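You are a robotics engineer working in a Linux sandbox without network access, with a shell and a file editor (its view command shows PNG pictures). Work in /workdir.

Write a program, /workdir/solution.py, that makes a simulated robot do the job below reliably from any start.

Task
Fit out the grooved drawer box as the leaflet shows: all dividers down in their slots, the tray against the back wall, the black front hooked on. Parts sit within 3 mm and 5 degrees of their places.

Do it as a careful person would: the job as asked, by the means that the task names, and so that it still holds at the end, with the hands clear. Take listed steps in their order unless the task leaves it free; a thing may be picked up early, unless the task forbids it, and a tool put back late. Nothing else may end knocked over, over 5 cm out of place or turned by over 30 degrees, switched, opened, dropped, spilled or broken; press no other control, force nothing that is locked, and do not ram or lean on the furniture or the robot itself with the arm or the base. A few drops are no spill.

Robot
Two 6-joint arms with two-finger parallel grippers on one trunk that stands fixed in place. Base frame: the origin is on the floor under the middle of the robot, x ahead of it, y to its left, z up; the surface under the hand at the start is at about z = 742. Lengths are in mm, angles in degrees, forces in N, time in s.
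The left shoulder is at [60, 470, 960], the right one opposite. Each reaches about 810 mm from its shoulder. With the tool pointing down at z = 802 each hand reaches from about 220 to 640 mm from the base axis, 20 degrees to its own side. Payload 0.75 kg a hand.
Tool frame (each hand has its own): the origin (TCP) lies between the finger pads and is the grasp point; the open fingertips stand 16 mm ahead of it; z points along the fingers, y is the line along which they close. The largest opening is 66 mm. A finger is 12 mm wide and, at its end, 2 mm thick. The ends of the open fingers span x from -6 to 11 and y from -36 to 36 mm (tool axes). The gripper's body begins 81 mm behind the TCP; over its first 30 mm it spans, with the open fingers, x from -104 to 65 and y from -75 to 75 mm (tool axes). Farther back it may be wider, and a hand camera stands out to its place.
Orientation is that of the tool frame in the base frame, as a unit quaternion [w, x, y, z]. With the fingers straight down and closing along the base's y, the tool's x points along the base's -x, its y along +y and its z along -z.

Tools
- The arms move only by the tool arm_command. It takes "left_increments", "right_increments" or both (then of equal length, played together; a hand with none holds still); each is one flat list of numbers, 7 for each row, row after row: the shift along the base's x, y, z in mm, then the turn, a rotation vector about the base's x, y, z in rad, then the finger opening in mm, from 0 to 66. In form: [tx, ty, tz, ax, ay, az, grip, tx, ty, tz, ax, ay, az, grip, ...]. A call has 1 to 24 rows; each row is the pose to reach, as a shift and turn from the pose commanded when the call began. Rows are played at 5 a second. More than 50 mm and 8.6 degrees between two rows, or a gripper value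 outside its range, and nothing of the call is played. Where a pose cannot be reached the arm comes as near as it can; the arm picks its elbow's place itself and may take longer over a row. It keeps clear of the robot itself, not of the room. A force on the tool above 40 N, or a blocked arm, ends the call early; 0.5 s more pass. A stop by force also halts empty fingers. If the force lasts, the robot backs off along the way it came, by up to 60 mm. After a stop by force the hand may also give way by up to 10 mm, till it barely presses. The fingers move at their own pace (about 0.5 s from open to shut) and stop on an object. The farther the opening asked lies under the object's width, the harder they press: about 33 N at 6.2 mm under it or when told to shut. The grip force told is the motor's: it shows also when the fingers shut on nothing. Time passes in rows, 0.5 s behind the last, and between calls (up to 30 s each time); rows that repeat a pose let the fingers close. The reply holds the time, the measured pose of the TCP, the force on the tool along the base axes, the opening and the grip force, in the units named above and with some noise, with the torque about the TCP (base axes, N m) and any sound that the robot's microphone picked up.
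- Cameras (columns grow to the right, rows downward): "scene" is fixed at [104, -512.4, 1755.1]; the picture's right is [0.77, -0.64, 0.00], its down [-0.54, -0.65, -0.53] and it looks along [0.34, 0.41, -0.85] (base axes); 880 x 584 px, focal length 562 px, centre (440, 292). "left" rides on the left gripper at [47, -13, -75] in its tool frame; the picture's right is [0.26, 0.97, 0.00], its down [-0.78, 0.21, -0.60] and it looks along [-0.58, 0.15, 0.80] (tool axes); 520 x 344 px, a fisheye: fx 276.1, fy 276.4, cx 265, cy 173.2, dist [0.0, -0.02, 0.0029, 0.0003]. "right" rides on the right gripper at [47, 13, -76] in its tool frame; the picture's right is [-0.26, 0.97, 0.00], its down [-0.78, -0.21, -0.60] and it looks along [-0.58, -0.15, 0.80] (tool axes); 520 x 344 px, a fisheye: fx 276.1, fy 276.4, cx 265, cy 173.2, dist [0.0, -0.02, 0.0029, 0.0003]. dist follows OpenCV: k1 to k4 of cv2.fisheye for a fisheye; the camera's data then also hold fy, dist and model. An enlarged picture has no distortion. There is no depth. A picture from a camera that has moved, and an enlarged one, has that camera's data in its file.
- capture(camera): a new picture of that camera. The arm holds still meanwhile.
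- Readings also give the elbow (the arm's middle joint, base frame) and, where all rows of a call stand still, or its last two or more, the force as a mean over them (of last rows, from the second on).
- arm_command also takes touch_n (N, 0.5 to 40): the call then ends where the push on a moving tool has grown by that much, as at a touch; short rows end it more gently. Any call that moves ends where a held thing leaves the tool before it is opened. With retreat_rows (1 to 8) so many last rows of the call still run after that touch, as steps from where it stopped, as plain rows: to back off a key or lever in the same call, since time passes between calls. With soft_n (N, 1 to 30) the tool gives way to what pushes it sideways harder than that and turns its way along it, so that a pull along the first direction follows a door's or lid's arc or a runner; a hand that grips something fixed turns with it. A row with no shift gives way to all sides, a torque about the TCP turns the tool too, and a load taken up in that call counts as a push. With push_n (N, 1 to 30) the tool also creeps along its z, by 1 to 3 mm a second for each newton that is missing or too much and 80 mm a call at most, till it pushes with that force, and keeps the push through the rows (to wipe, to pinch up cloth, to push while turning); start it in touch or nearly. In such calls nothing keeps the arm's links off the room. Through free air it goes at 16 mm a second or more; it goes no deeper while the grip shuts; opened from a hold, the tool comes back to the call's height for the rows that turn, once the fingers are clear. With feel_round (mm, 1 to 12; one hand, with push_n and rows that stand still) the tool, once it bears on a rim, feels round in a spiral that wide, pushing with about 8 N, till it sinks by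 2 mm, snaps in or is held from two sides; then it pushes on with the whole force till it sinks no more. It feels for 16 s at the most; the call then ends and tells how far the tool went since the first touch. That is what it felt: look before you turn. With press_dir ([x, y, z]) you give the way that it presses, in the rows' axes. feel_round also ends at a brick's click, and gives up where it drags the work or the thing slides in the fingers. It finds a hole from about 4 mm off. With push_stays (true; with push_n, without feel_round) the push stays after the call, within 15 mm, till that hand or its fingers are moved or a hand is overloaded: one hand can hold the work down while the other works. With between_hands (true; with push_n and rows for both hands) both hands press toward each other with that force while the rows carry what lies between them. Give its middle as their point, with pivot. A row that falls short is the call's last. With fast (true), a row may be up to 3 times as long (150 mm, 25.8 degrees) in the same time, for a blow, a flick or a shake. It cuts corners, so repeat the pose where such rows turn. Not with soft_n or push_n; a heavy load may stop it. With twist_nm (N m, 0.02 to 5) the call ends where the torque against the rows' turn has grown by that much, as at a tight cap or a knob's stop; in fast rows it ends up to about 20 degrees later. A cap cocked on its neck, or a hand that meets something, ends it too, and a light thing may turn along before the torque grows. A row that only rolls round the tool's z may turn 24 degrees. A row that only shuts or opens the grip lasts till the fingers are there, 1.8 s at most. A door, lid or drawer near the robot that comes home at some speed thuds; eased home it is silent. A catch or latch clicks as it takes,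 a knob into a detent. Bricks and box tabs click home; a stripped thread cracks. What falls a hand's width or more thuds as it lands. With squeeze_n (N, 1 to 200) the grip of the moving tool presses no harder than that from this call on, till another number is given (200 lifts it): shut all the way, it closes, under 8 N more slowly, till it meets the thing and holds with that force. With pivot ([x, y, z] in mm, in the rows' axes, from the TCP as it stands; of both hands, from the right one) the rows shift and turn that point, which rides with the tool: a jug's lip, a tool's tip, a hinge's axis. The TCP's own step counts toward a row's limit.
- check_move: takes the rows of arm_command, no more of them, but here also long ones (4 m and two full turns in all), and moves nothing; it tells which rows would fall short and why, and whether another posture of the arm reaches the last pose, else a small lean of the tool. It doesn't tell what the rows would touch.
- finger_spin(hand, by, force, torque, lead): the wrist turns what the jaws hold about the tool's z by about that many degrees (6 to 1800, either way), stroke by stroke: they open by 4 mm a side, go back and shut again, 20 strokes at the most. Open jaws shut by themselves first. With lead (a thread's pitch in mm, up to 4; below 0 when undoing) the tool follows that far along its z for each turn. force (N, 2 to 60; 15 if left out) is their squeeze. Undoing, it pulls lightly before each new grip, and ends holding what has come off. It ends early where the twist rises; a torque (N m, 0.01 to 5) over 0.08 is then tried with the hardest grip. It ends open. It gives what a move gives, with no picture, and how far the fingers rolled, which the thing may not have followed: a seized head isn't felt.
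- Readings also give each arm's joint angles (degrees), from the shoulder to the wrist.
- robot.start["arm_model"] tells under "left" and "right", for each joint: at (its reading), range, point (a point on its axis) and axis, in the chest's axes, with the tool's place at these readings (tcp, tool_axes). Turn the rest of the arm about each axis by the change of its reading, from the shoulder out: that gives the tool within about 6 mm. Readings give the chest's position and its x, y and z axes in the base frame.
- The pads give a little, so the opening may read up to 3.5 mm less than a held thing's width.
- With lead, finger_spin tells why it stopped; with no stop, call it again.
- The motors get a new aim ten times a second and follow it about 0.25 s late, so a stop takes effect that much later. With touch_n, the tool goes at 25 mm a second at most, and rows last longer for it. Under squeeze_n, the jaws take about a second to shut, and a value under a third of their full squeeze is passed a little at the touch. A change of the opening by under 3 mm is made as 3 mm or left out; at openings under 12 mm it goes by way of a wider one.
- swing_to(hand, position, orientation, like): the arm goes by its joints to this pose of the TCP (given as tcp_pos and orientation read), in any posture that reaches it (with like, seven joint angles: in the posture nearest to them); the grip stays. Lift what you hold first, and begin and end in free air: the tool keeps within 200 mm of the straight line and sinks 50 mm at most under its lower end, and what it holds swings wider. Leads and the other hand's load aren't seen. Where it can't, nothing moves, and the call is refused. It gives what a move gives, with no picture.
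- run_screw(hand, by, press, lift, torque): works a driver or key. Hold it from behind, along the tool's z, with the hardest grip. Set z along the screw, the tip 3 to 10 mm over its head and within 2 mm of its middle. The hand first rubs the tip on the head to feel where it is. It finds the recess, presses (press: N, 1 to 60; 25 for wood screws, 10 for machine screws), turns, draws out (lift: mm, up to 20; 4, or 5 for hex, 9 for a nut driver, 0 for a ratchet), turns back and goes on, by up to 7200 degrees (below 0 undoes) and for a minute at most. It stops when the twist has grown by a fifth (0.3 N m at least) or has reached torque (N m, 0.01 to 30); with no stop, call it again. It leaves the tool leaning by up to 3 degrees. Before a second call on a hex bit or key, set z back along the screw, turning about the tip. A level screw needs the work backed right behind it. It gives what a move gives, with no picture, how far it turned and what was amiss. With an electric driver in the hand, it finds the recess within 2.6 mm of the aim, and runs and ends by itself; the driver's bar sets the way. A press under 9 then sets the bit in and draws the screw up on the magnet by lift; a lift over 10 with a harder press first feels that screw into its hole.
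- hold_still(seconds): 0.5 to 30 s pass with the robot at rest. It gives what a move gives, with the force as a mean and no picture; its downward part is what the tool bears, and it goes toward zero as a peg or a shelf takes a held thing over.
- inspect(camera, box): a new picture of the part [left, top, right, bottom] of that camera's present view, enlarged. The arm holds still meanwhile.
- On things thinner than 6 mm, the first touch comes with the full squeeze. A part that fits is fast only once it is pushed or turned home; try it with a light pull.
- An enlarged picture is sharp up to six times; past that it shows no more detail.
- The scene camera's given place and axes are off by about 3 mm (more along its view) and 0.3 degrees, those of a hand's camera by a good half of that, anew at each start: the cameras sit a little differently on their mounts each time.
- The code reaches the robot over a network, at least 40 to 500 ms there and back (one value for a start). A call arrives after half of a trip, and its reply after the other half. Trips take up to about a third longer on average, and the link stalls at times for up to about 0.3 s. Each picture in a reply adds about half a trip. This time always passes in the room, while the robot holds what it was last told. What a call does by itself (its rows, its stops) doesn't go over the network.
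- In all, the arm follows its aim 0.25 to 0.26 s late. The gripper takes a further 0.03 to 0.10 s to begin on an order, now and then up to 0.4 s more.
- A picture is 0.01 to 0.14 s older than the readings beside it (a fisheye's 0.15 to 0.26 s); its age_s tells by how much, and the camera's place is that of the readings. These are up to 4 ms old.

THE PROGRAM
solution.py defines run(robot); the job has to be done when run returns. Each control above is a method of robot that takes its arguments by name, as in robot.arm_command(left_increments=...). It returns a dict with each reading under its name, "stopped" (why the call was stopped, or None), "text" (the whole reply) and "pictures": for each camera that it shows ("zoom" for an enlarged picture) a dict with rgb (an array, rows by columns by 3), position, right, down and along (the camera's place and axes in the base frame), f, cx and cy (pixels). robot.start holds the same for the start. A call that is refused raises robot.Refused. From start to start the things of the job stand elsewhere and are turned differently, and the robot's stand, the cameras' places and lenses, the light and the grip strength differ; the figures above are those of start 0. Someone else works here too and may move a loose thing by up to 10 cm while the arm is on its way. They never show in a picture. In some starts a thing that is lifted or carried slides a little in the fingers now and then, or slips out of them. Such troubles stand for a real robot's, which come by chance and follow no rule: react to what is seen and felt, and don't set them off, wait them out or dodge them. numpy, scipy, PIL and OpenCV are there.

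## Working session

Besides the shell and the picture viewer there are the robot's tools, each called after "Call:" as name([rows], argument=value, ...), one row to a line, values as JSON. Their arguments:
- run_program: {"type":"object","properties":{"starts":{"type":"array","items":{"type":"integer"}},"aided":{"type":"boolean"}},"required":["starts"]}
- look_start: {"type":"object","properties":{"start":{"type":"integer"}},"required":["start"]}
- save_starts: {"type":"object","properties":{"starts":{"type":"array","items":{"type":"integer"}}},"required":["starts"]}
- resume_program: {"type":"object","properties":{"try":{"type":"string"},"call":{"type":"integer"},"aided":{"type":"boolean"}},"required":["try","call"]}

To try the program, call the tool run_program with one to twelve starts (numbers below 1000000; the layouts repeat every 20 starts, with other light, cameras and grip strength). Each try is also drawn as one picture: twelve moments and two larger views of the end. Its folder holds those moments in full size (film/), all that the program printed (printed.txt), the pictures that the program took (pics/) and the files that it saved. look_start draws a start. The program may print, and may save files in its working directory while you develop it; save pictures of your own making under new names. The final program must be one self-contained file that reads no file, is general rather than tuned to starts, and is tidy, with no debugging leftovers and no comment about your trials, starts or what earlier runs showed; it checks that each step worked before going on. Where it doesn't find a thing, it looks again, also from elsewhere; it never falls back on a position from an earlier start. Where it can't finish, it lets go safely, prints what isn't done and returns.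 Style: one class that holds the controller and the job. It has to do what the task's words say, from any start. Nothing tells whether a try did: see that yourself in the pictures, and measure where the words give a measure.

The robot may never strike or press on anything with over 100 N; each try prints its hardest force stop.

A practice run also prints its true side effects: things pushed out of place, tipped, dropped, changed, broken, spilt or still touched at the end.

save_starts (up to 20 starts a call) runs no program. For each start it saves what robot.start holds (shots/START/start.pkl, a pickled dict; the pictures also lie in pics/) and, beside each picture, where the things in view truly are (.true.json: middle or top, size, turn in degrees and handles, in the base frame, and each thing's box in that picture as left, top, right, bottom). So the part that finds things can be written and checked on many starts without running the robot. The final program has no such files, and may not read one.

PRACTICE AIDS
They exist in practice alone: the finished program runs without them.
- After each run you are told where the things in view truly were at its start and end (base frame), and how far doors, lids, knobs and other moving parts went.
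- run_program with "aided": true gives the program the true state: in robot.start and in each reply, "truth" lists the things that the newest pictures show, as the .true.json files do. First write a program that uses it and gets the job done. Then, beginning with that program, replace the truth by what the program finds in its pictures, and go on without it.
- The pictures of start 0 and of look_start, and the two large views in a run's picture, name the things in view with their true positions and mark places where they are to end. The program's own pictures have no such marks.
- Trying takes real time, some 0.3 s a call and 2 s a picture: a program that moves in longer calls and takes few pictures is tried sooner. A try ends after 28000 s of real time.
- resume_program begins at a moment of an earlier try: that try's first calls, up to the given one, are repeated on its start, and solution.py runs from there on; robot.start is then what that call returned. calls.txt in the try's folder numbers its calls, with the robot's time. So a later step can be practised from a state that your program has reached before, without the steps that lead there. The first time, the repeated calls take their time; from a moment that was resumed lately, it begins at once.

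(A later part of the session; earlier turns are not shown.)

View /workdir/work/v.png

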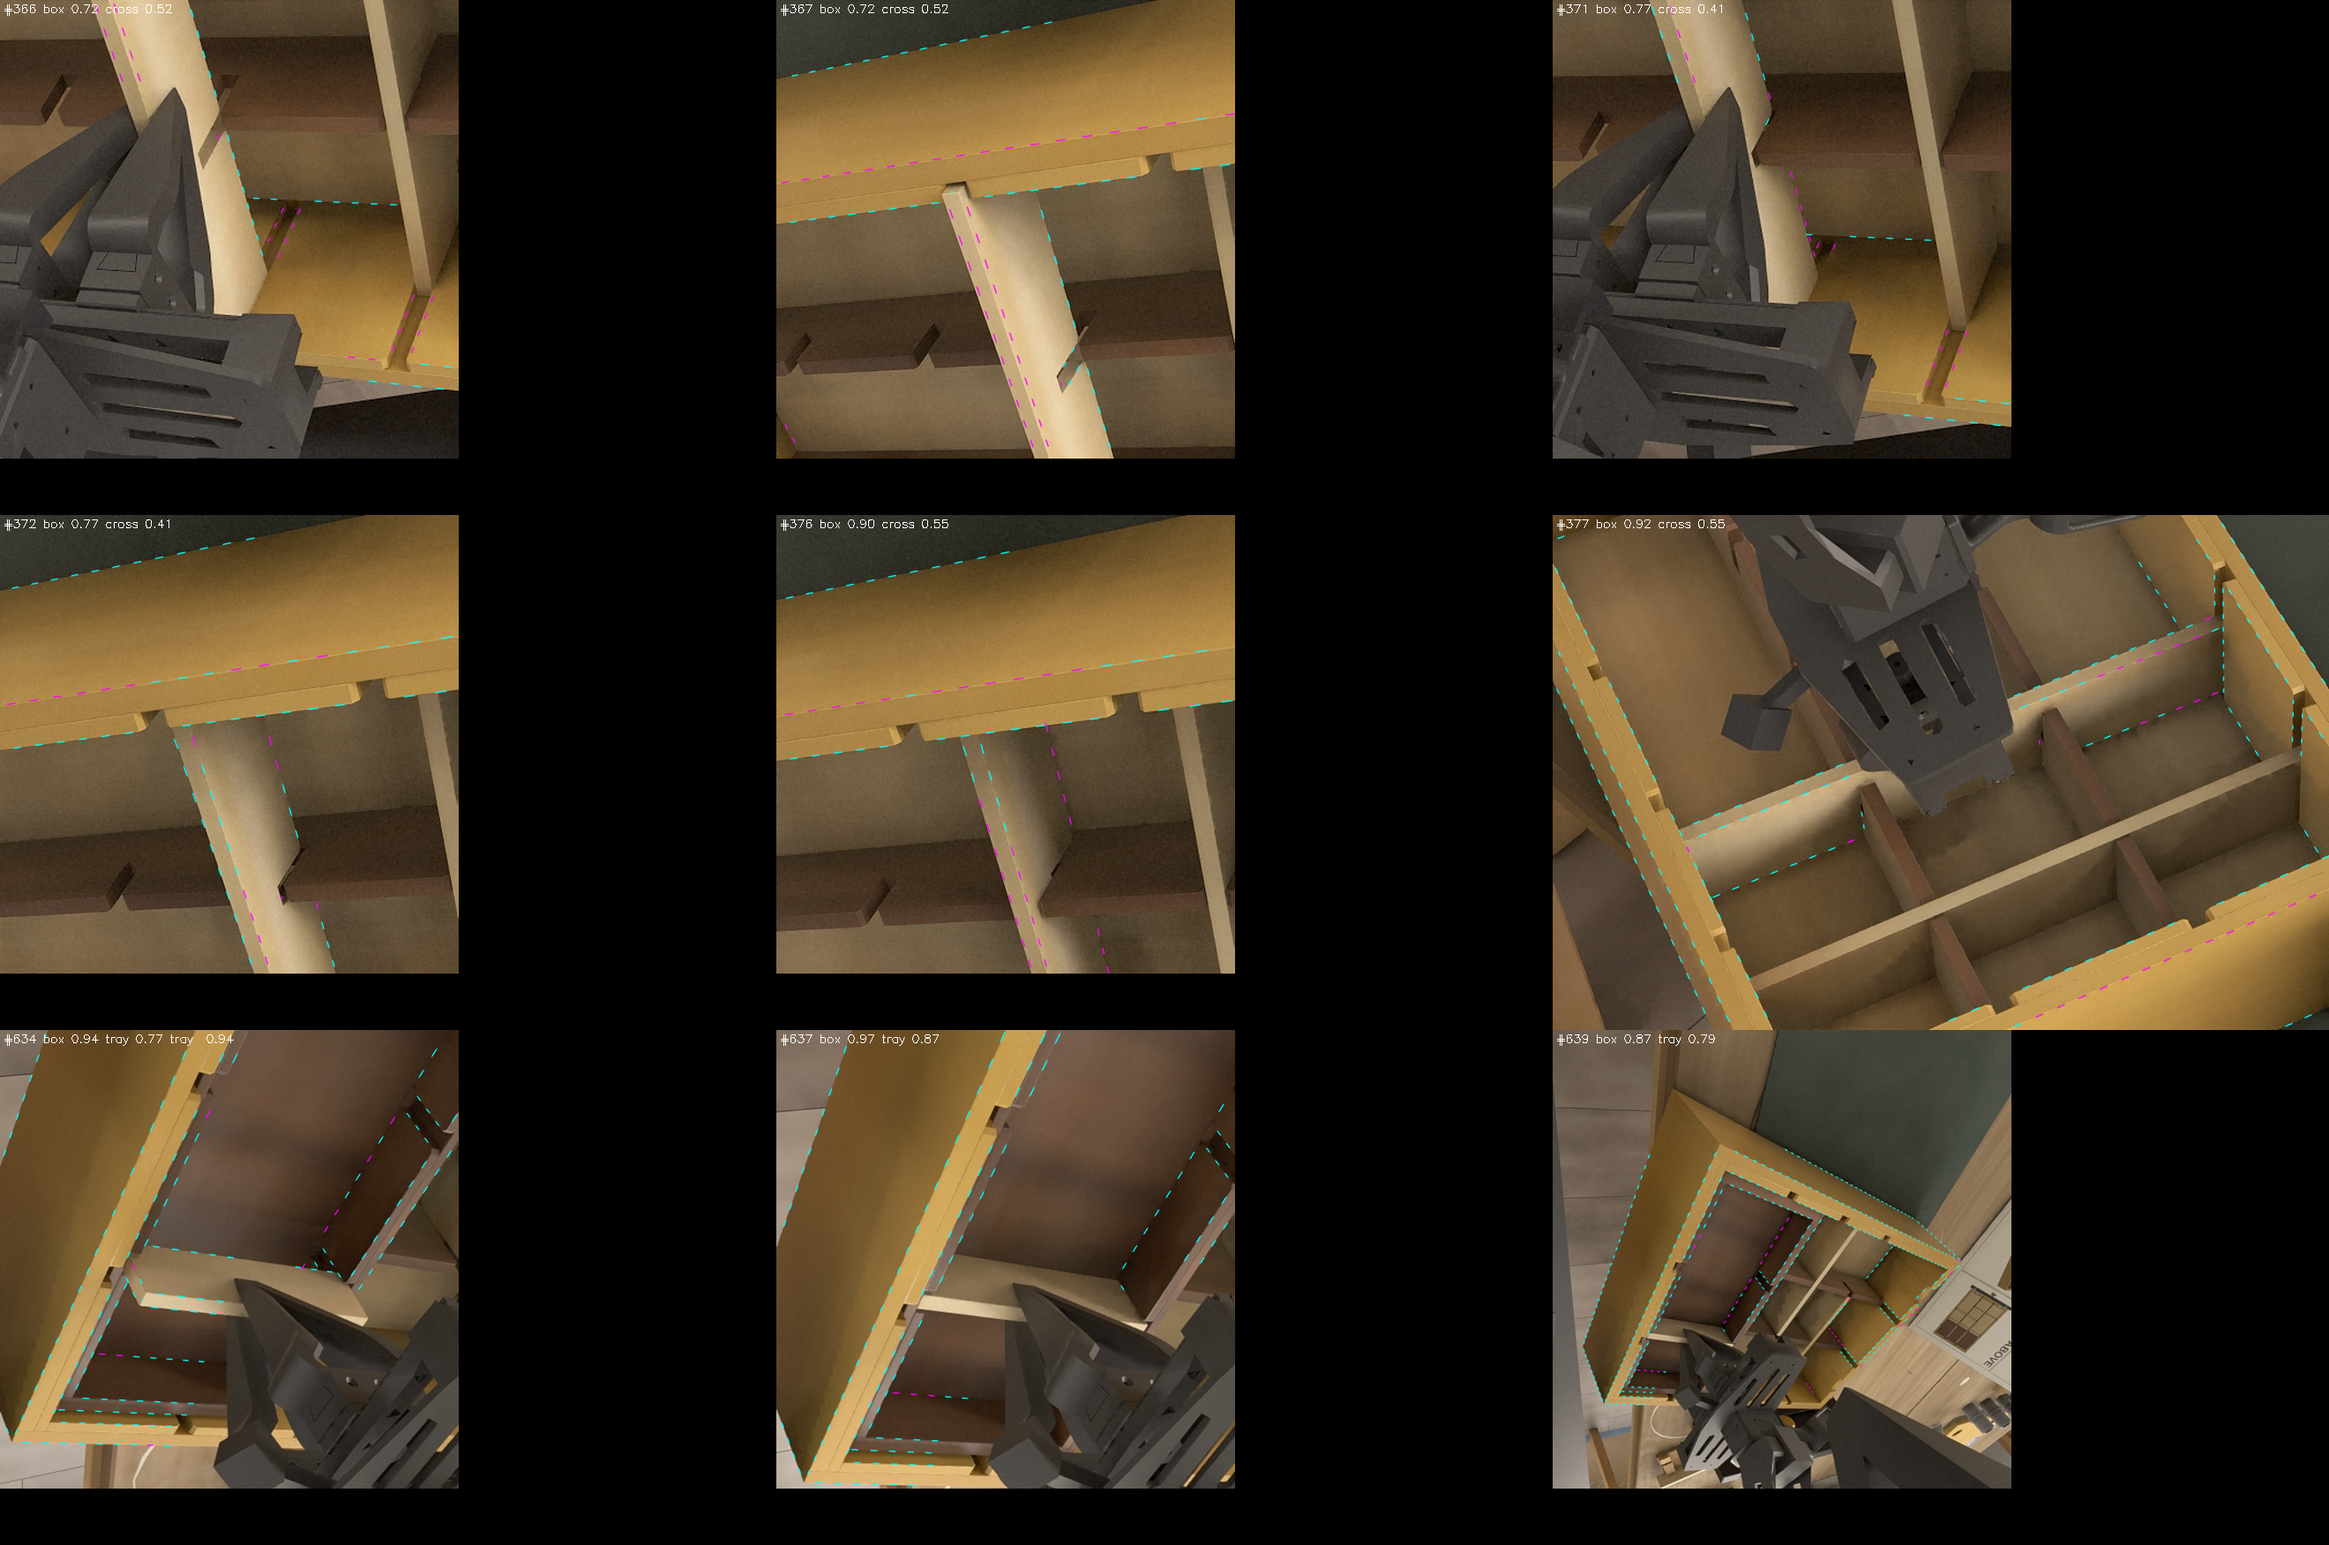

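Call:
run_program(starts=[144,156,141,142,143,145], aided=true)

```text
start 144: the program ran to its end; ended at 1509 s after 785 calls; force stops 0; side effects: none; picture: runs/026_start144/film.png
truly, at the start (base frame, mm): grooved drawer box middle [506.0, 45.0, 784.0], turned 170.0 degrees; long divider middle [476.0, 249.0, 769.0], turned -9.0 degrees; cross divider middle [490.0, 332.0, 769.0], turned -9.0 degrees; short divider middle [504.0, 415.0, 769.0], turned -9.0 degrees; long divider middle [483.0, 290.0, 769.0], turned -9.0 degrees; cross divider middle [497.0, 373.0, 769.0], turned -9.0 degrees; short divider middle [510.0, 456.0, 769.0], turned -9.0 degrees; top tray middle [554.0, -449.0, 755.0], turned -84.0 degrees; tray divider middle [348.0, -388.0, 761.0], turned 1.0 degrees; tray divider middle [348.0, -432.0, 761.0], turned 1.0 degrees; hook-on drawer front middle [485.0, -306.0, 805.0], turned -89.0 degrees; front holder middle [485.0, -307.0, 754.0], turned -89.0 degrees; divider holder middle [493.0, 352.0, 751.0], turned -99.0 degrees; small holder middle [348.0, -410.0, 747.0], turned -89.0 degrees
truly, at the end (base frame, mm): grooved drawer box middle [418.0, -47.0, 784.0], turned 161.0 degrees; long divider middle [430.0, -13.0, 771.0], turned -19.0 degrees; cross divider middle [327.0, -17.0, 771.0], turned -109.0 degrees; short divider middle [462.0, -20.0, 771.0], turned 72.0 degrees; long divider middle [406.0, -83.0, 771.0], turned -19.0 degrees; cross divider middle [388.0, -38.0, 771.0], turned -109.0 degrees; short divider middle [497.0, -117.0, 771.0], turned -109.0 degrees; top tray middle [319.0, -15.0, 807.0], turned -18.0 degrees; tray divider middle [309.0, -48.0, 809.0], turned -18.0 degrees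; tray divider middle [331.0, 18.0, 809.0], turned -19.0 degrees; hook-on drawer front middle [591.0, -106.0, 801.0], turned 161.0 degrees; small holder middle [348.0, -409.0, 747.0], turned -89.0 degrees; spare hinge pack middle [470.0, -635.0, 750.0], turned -10.0 degrees; white mailer left inner wall middle [450.0, -746.0, 741.0], turned to 0.0 degrees (shut 90.0, open 0.0); white mailer left front ear middle [353.0, -820.0, 741.0], turned to -0.0 degrees (shut 90.0, open 0.0); white mailer left wall top middle [450.0, -780.0, 741.0], turned to 0.0 degrees (shut 90.0, open 0.0)
truly, parts that move: white mailer left inner wall turns from 90 (shut) to 0 (open) degrees: 0 at the start, 0 to 0 on the way, 0 at the end; white mailer left wall top turns from 90 (shut) to 0 (open) degrees: 0 at the start, 0 to 0 on the way, 0 at the end; white mailer left front ear turns from 90 (shut) to 0 (open) degrees: -0 at the start, -0 to -0 on the way, -0 at the end
All parts are fitted.

start 156: the program ran to its end; ended at 1326 s after 734 calls; force stops 0; side effects: none; picture: runs/026_start156/film.png
truly, at the start (base frame, mm): grooved drawer box middle [495.0, 11.0, 784.0], turned 170.0 degrees; long divider middle [497.0, 261.0, 769.0], turned -7.0 degrees; cross divider middle [507.0, 344.0, 769.0], turned -7.0 degrees; short divider middle [518.0, 428.0, 769.0], turned -7.0 degrees; long divider middle [502.0, 303.0, 769.0], turned -7.0 degrees; cross divider middle [513.0, 386.0, 769.0], turned -7.0 degrees; short divider middle [523.0, 469.0, 769.0], turned -7.0 degrees; top tray middle [625.0, -431.0, 755.0], turned -95.0 degrees; tray divider middle [409.0, -417.0, 761.0], turned 33.0 degrees; tray divider middle [433.0, -454.0, 761.0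], turned 33.0 degrees; hook-on drawer front middle [429.0, -294.0, 805.0], turned -92.0 degrees; front holder middle [429.0, -295.0, 754.0], turned -92.0 degrees; divider holder middle [510.0, 365.0, 751.0], turned -97.0 degrees; small holder middle [421.0, -436.0, 747.0], turned -57.0 degrees
truly, at the end (base frame, mm): grooved drawer box middle [390.0, -75.0, 784.0], turned 170.0 degrees; long divider middle [397.0, -39.0, 771.0], turned -10.0 degrees; cross divider middle [296.0, -58.0, 771.0], turned -100.0 degrees; short divider middle [429.0, -41.0, 771.0], turned 80.0 degrees; long divider middle [384.0, -112.0, 771.0], turned -10.0 degrees; cross divider middle [359.0, -69.0, 771.0], turned -100.0 degrees; short divider middle [478.0, -132.0, 771.0], turned -100.0 degrees; top tray middle [288.0, -55.0, 807.0], turned -10.0 degrees; tray divider middle [295.0, -20.0, 809.0], turned 170.0 degrees; tray divider middle [282.0, -89.0, 809.0], turned 170.0 degrees; hook-on drawer front middle [570.0, -107.0, 801.0], turned 170.0 degrees; white mailer left front ear middle [353.0, -820.0, 741.0], turned to -0.0 degrees (shut 90.0, open 0.0); divider holder middle [510.0, 365.0, 751.0], turned -97.0 degrees
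truly, parts that move: white mailer left inner wall turns from 90 (shut) to 0 (open) degrees: 0 at the start, 0 to 0 on the way, 0 at the end; white mailer left front ear turns from 90 (shut) to 0 (open) degrees: -0 at the start, -0 to -0 on the way, -0 at the end; white mailer left wall top turns from 90 (shut) to 0 (open) degrees: 0 at the start, 0 to 0 on the way, 0 at the end; white mailer left outer wall turns from 90 (shut) to 0 (open) degrees: 0 at the start, 0 to 0 on the way, 0 at the end; white mailer front wall turns from 90 (shut) to 0 (open) degrees: 0 at the start, 0 to 0 on the way, 0 at the end
All parts are fitted.

start 141: the program ran to its end; ended at 1489 s after 778 calls; force stops 0; side effects: none; picture: runs/026_start141/film.png
truly, at the start (base frame, mm): grooved drawer box middle [489.0, 36.0, 784.0], turned 65.0 degrees; long divider middle [482.0, 292.0, 769.0], turned -10.0 degrees; cross divider middle [497.0, 374.0, 769.0], turned -10.0 degrees; short divider middle [513.0, 457.0, 769.0], turned -10.0 degrees; long divider middle [490.0, 333.0, 769.0], turned -10.0 degrees; cross divider middle [505.0, 415.0, 769.0], turned -10.0 degrees; short divider middle [520.0, 498.0, 769.0], turned -10.0 degrees; top tray middle [581.0, -396.0, 755.0], turned -80.0 degrees; tray divider middle [393.0, -329.0, 761.0], turned -13.0 degrees; tray divider middle [384.0, -372.0, 761.0], turned -13.0 degrees; hook-on drawer front middle [444.0, -248.0, 805.0], turned -88.0 degrees; divider holder middle [501.0, 395.0, 751.0], turned -100.0 degrees; front holder middle [444.0, -249.0, 754.0], turned -88.0 degrees; small holder middle [388.0, -350.0, 747.0], turned -103.0 degrees
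truly, at the end (base frame, mm): grooved drawer box middle [420.0, -60.0, 784.0], turned 6.0 degrees; long divider middle [424.0, -97.0, 771.0], turned -174.0 degrees; cross divider middle [515.0, -50.0, 771.0], turned -84.0 degrees; short divider middle [392.0, -104.0, 771.0], turned -84.0 degrees; long divider middle [417.0, -23.0, 771.0], turned -174.0 degrees; cross divider middle [452.0, -57.0, 771.0], turned -84.0 degrees; short divider middle [320.0, -29.0, 771.0], turned 96.0 degrees; top tray middle [524.0, -49.0, 807.0], turned 6.0 degrees; tray divider middle [520.0, -14.0, 809.0], turned -174.0 degrees; tray divider middle [528.0, -84.0, 809.0], turned 6.0 degrees; hook-on drawer front middle [238.0, -79.0, 801.0], turned 6.0 degrees; white mailer front wall middle [352.0, -905.0, 741.0], turned to 0.0 degrees (shut 90.0, open 0.0); divider holder middle [501.0, 395.0, 751.0], turned -101.0 degrees; white mailer left front ear middle [353.0, -770.0, 741.0], turned to -0.0 degrees (shut 90.0, open 0.0); white mailer right front ear middle [353.0, -1040.0, 741.0], turned to -0.0 degrees (shut 90.0, open 0.0)
truly, parts that move: white mailer left inner wall turns from 90 (shut) to 0 (open) degrees: 0 at the start, 0 to 0 on the way, 0 at the end; white mailer left wall top turns from 90 (shut) to 0 (open) degrees: 0 at the start, 0 to 0 on the way, 0 at the end; white mailer left front ear turns from 90 (shut) to 0 (open) degrees: -0 at the start, -0 to -0 on the way, -0 at the end; white mailer left outer wall turns from 90 (shut) to 0 (open) degrees: 0 at the start, 0 to 0 on the way, 0 at the end; white mailer front wall turns from 90 (shut) to 0 (open) degrees: 0 at the start, 0 to 0 on the way, 0 at the end; white mailer right front ear turns from 90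 (shut) to 0 (open) degrees: -0 at the start, -0 to -0 on the way, -0 at the end
All parts are fitted.

start 142: the program ran to its end; ended at 1514 s after 860 calls; force stops 0; side effects: none; picture: runs/026_start142/film.png
truly, at the start (base frame, mm): grooved drawer box middle [559.0, -80.0, 784.0], turned -76.0 degrees; long divider middle [527.0, 211.0, 769.0], turned -15.0 degrees; cross divider middle [549.0, 292.0, 769.0], turned -15.0 degrees; short divider middle [571.0, 373.0, 769.0], turned -15.0 degrees; long divider middle [538.0, 252.0, 769.0], turned -15.0 degrees; cross divider middle [560.0, 333.0, 769.0], turned -15.0 degrees; short divider middle [582.0, 414.0, 769.0], turned -15.0 degrees; top tray middle [640.0, -491.0, 755.0], turned -112.0 degrees; tray divider middle [429.0, -440.0, 761.0], turned 22.0 degrees; tray divider middle [445.0, -481.0, 761.0], turned 22.0 degrees; hook-on drawer front middle [479.0, -335.0, 805.0], turned -84.0 degrees; front holder middle [479.0, -336.0, 754.0], turned -84.0 degrees; divider holder middle [554.0, 312.0, 751.0], turned -105.0 degrees
truly, at the end (base frame, mm): grooved drawer box middle [452.0, -138.0, 784.0], turned -3.0 degrees; long divider middle [451.0, -176.0, 771.0], turned -3.0 degrees; cross divider middle [549.0, -143.0, 771.0], turned -93.0 degrees; short divider middle [418.0, -178.0, 771.0], turned -93.0 degrees; long divider middle [455.0, -102.0, 771.0], turned -3.0 degrees; cross divider middle [484.0, -140.0, 771.0], turned -93.0 degrees; short divider middle [359.0, -93.0, 771.0], turned 87.0 degrees; top tray middle [556.0, -143.0, 807.0], turned -3.0 degrees; tray divider middle [558.0, -108.0, 809.0], turned -3.0 degrees; tray divider middle [555.0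, -178.0, 809.0], turned -3.0 degrees; hook-on drawer front middle [270.0, -128.0, 801.0], turned -3.0 degrees
truly, parts that move: white mailer left front ear turns from 90 (shut) to 0 (open) degrees: -0 at the start, -0 to -0 on the way, -0 at the end; white mailer left inner wall turns from 90 (shut) to 0 (open) degrees: 0 at the start, 0 to 0 on the way, 0 at the end; white mailer left wall top turns from 90 (shut) to 0 (open) degrees: 0 at the start, 0 to 0 on the way, 0 at the end
The front slipped out of the fingers.
All parts are fitted.

start 143: the program ran to its end; ended at 1679 s after 905 calls; force stops 0; side effects: none; picture: runs/026_start143/film.png
truly, at the start (base frame, mm): grooved drawer box middle [491.0, -2.0, 784.0], turned -173.0 degrees; long divider middle [493.0, 236.0, 769.0], turned 9.0 degrees; cross divider middle [481.0, 320.0, 769.0], turned 9.0 degrees; short divider middle [468.0, 403.0, 769.0], turned 9.0 degrees; long divider middle [487.0, 278.0, 769.0], turned 9.0 degrees; cross divider middle [474.0, 361.0, 769.0], turned 9.0 degrees; short divider middle [462.0, 444.0, 769.0], turned 9.0 degrees; top tray middle [558.0, -384.0, 755.0], turned -93.0 degrees; tray divider middle [354.0, -406.0, 761.0], turned -6.0 degrees; tray divider middle [349.0, -450.0, 761.0], turned -6.0 degrees; hook-on drawer front middle [457.0, -274.0, 805.0], turned -90.0 degrees; front holder middle [457.0, -275.0, 754.0], turned -90.0 degrees; divider holder middle [477.0, 340.0, 751.0], turned -81.0 degrees; small holder middle [351.0, -428.0, 747.0], turned -96.0 degrees
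truly, at the end (base frame, mm): grooved drawer box middle [400.0, -46.0, 784.0], turned 168.0 degrees; long divider middle [408.0, -10.0, 771.0], turned -12.0 degrees; cross divider middle [307.0, -26.0, 771.0], turned -102.0 degrees; short divider middle [440.0, -14.0, 771.0], turned 78.0 degrees; long divider middle [392.0, -82.0, 771.0], turned -12.0 degrees; cross divider middle [369.0, -40.0, 771.0], turned -102.0 degrees; short divider middle [486.0, -106.0, 771.0], turned -102.0 degrees; top tray middle [298.0, -23.0, 807.0], turned -12.0 degrees; tray divider middle [306.0, 11.0, 809.0], turned -12.0 degrees; tray divider middle [291.0, -57.0, 809.0], turned -12.0 degrees; hook-on drawer front middle [579.0, -84.0, 801.0], turned 168.0 degrees; white mailer left front ear middle [353.0, -820.0, 741.0], turned to -0.0 degrees (shut 90.0, open 0.0); white mailer front wall middle [352.0, -955.0, 741.0], turned to 0.0 degrees (shut 90.0, open 0.0); divider holder middle [478.0, 340.0, 751.0], turned -81.0 degrees
truly, parts that move: white mailer left inner wall turns from 90 (shut) to 0 (open) degrees: 0 at the start, 0 to 0 on the way, 0 at the end; white mailer left wall top turns from 90 (shut) to 0 (open) degrees: 0 at the start, 0 to 0 on the way, 0 at the end; white mailer left front ear turns from 90 (shut) to 0 (open) degrees: -0 at the start, -0 to -0 on the way, -0 at the end; white mailer front wall turns from 90 (shut) to 0 (open) degrees: 0 at the start, 0 to 0 on the way, 0 at the end; white mailer left outer wall turns from 90 (shut) to 0 (open) degrees: 0 at the start, 0 to 0 on the way, 0 at the end; white mailer left back ear turns from 90 (shut) to 0 (open) degrees: 0 at the start, 0 to 0 on the way, 0 at the end
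All parts are fitted.

start 145: the program ran to its end; ended at 1609 s after 775 calls; force stops 0; side effects: none; picture: runs/026_start145/film.png
truly, at the start (base frame, mm): grooved drawer box middle [437.0, -45.0, 784.0], turned -177.0 degrees; long divider middle [514.0, 208.0, 769.0], turned 2.0 degrees; cross divider middle [511.0, 292.0, 769.0], turned 2.0 degrees; short divider middle [508.0, 376.0, 769.0], turned 2.0 degrees; long divider middle [513.0, 250.0, 769.0], turned 2.0 degrees; cross divider middle [509.0, 334.0, 769.0], turned 2.0 degrees; short divider middle [506.0, 418.0, 769.0], turned 2.0 degrees; top tray middle [529.0, -500.0, 755.0], turned -76.0 degrees; tray divider middle [336.0, -422.0, 761.0], turned -31.0 degrees; tray divider middle [314.0, -460.0, 761.0], turned -31.0 degrees; hook-on drawer front middle [548.0, -338.0, 805.0], turned -96.0 degrees; divider holder middle [510.0, 313.0, 751.0], turned -88.0 degrees; front holder middle [548.0, -339.0, 754.0], turned -96.0 degrees; small holder middle [325.0, -441.0, 747.0], turned -121.0 degrees
truly, at the end (base frame, mm): grooved drawer box middle [366.0, -68.0, 784.0], turned 101.0 degrees; long divider middle [402.0, -61.0, 771.0], turned -78.0 degrees; cross divider middle [346.0, 26.0, 771.0], turned -169.0 degrees; short divider middle [412.0, -92.0, 771.0], turned 12.0 degrees; long divider middle [329.0, -75.0, 771.0], turned -79.0 degrees; cross divider middle [359.0, -36.0, 771.0], turned -169.0 degrees; short divider middle [345.0, -170.0, 771.0], turned -169.0 degrees; top tray middle [347.0, 35.0, 807.0], turned -79.0 degrees; tray divider middle [381.0, 43.0, 809.0], turned -79.0 degrees; tray divider middle [313.0, 29.0, 809.0], turned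 101.0 degrees; hook-on drawer front middle [403.0, -247.0, 801.0], turned 101.0 degrees; small holder middle [326.0, -440.0, 747.0], turned -121.0 degrees; spare hinge pack middle [420.0, -685.0, 750.0], turned -10.0 degrees; white mailer left inner wall middle [400.0, -796.0, 741.0], turned to 0.0 degrees (shut 90.0, open 0.0); white mailer left wall top middle [400.0, -830.0, 741.0], turned to 0.0 degrees (shut 90.0, open 0.0); white mailer left front ear middle [303.0, -870.0, 741.0], turned to -0.0 degrees (shut 90.0, open 0.0)
truly, parts that move: white mailer left inner wall turns from 90 (shut) to 0 (open) degrees: 0 at the start, 0 to 0 on the way, 0 at the end; white mailer left wall top turns from 90 (shut) to 0 (open) degrees: 0 at the start, 0 to 0 on the way, 0 at the end; white mailer left front ear turns from 90 (shut) to 0 (open) degrees: -0 at the start, -0 to -0 on the way, -0 at the end
All parts are fitted.
```

```bash
cd /workdir/work; ls; ls ../runs | tail -20; wc -l main.py src/*
```

```text
X16.pkl
X3.pkl
__pycache__
a1.py
a2.py
a3.py
a4.py
a5.py
a6.py
a7.py
bands.npy
c1.py
c2.py
cal16.pkl
cal3.pkl
cam.py
cases.py
chk.py
chk2.py
crop.py
dev.py
drops.py
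e1.py
e2.py
e3.py
e4.py
e5.py
e6.py
e7.py
e8.py
ed.py
exp.py
ff.py
fits
fits.py
g1.py
g2.py
g3.py
g4.py
g5.py
hist.py
j1.py
j2.py
j3.py
kin.py
m0.png
m1.png
m2.png
m3.png
m4.png
main.py
main_024.py
mont.py
moved.py
o1
o2
plot.py
pv.py
q1.py
q2.py
q3.py
reach.py
s1.py
s2.py
sagfit.py
sol_dev.py
sol_drop.py
sol_survey.py
src
src_018
src_022
src_023
t1.py
t2.py
t3.py
t4.py
t5.py
tape.py
tr.py
v.png
v16.png
v3.png
vis.py
023_start104
023_start107
023_start108
023_start109
023_start114
023_start86
024_start110
024_start115
025_start104
025_start116
025_start119
025_start124
025_start136
025_start139
026_start141
026_start142
026_start143
026_start144
026_start145
026_start156
  2043 main.py
   172 src/1_geometry.py
   269 src/2_things.py
   254 src/3_pictures.py
   166 src/4_state.py
   182 src/5_motion.py
   405 src/6_look.py
   217 src/7a_plan.py
   323 src/7b_job.py
    55 src/8_end.py
  4086 total
```

```bash
cd /workdir/work; python3 chk2.py 026_start144 026_start156 026_start141 026_start142 026_start143 026_start145
```

```text
{'name': 'grooved drawer box', 'centre': [418.0, -47.0, 784.0], 'size': [344.0, 244.0, 85.0], 'yaw': 161.0, 'tilt': 0, 'foot_top_z': [742.0, 827.0]} [{'name': 'top tray', 'centre': [319.0, -15.0, 807.0], 'size': [110.0, 217.0, 30.0], 'yaw': -18.0, 'tilt': 0, 'foot_top_z': [792.0, 822.0]}]
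026_start144 [-0.2  1.3  0. ] [-1.  2.  0.] [-2.3  1.4  0. ] [-1.6  1.9  0. ] [ 0.6 -0.5 -0.5]
026_start156 [-0.5 -0.4  0. ] [-1.1 -2.   0. ] [-1.1 -2.5  0. ] [-1.9 -2.7  0. ] [ 0.5  0.3 -0.5]
026_start141 [-0.5  0.   0. ] [-0.4  0.1  0. ] [-0.7  0.3  0. ] [-0.1 -0.2  0. ] [ 0.4  0.1 -0.5]
026_start142 [1.1 0.1 0. ] [-0.9  0.4  0. ] [-0.7  0.5  0. ] [-0.   0.4  0. ] [ 1.1  0.5 -0.5]
026_start143 [-0.9 -0.2  0. ] [-0.4 -1.3  0. ] [-0.7 -1.6  0. ] [-1.2 -1.2  0. ] [ 0.4 -0.  -0.5]
026_start145 [0.1 1.7 0. ] [-0.3 -1.   0. ] [ 0.3 -1.5  0. ] [ 1.1 -0.9  0. ] [ 0.6 -2.2 -0.5]
```

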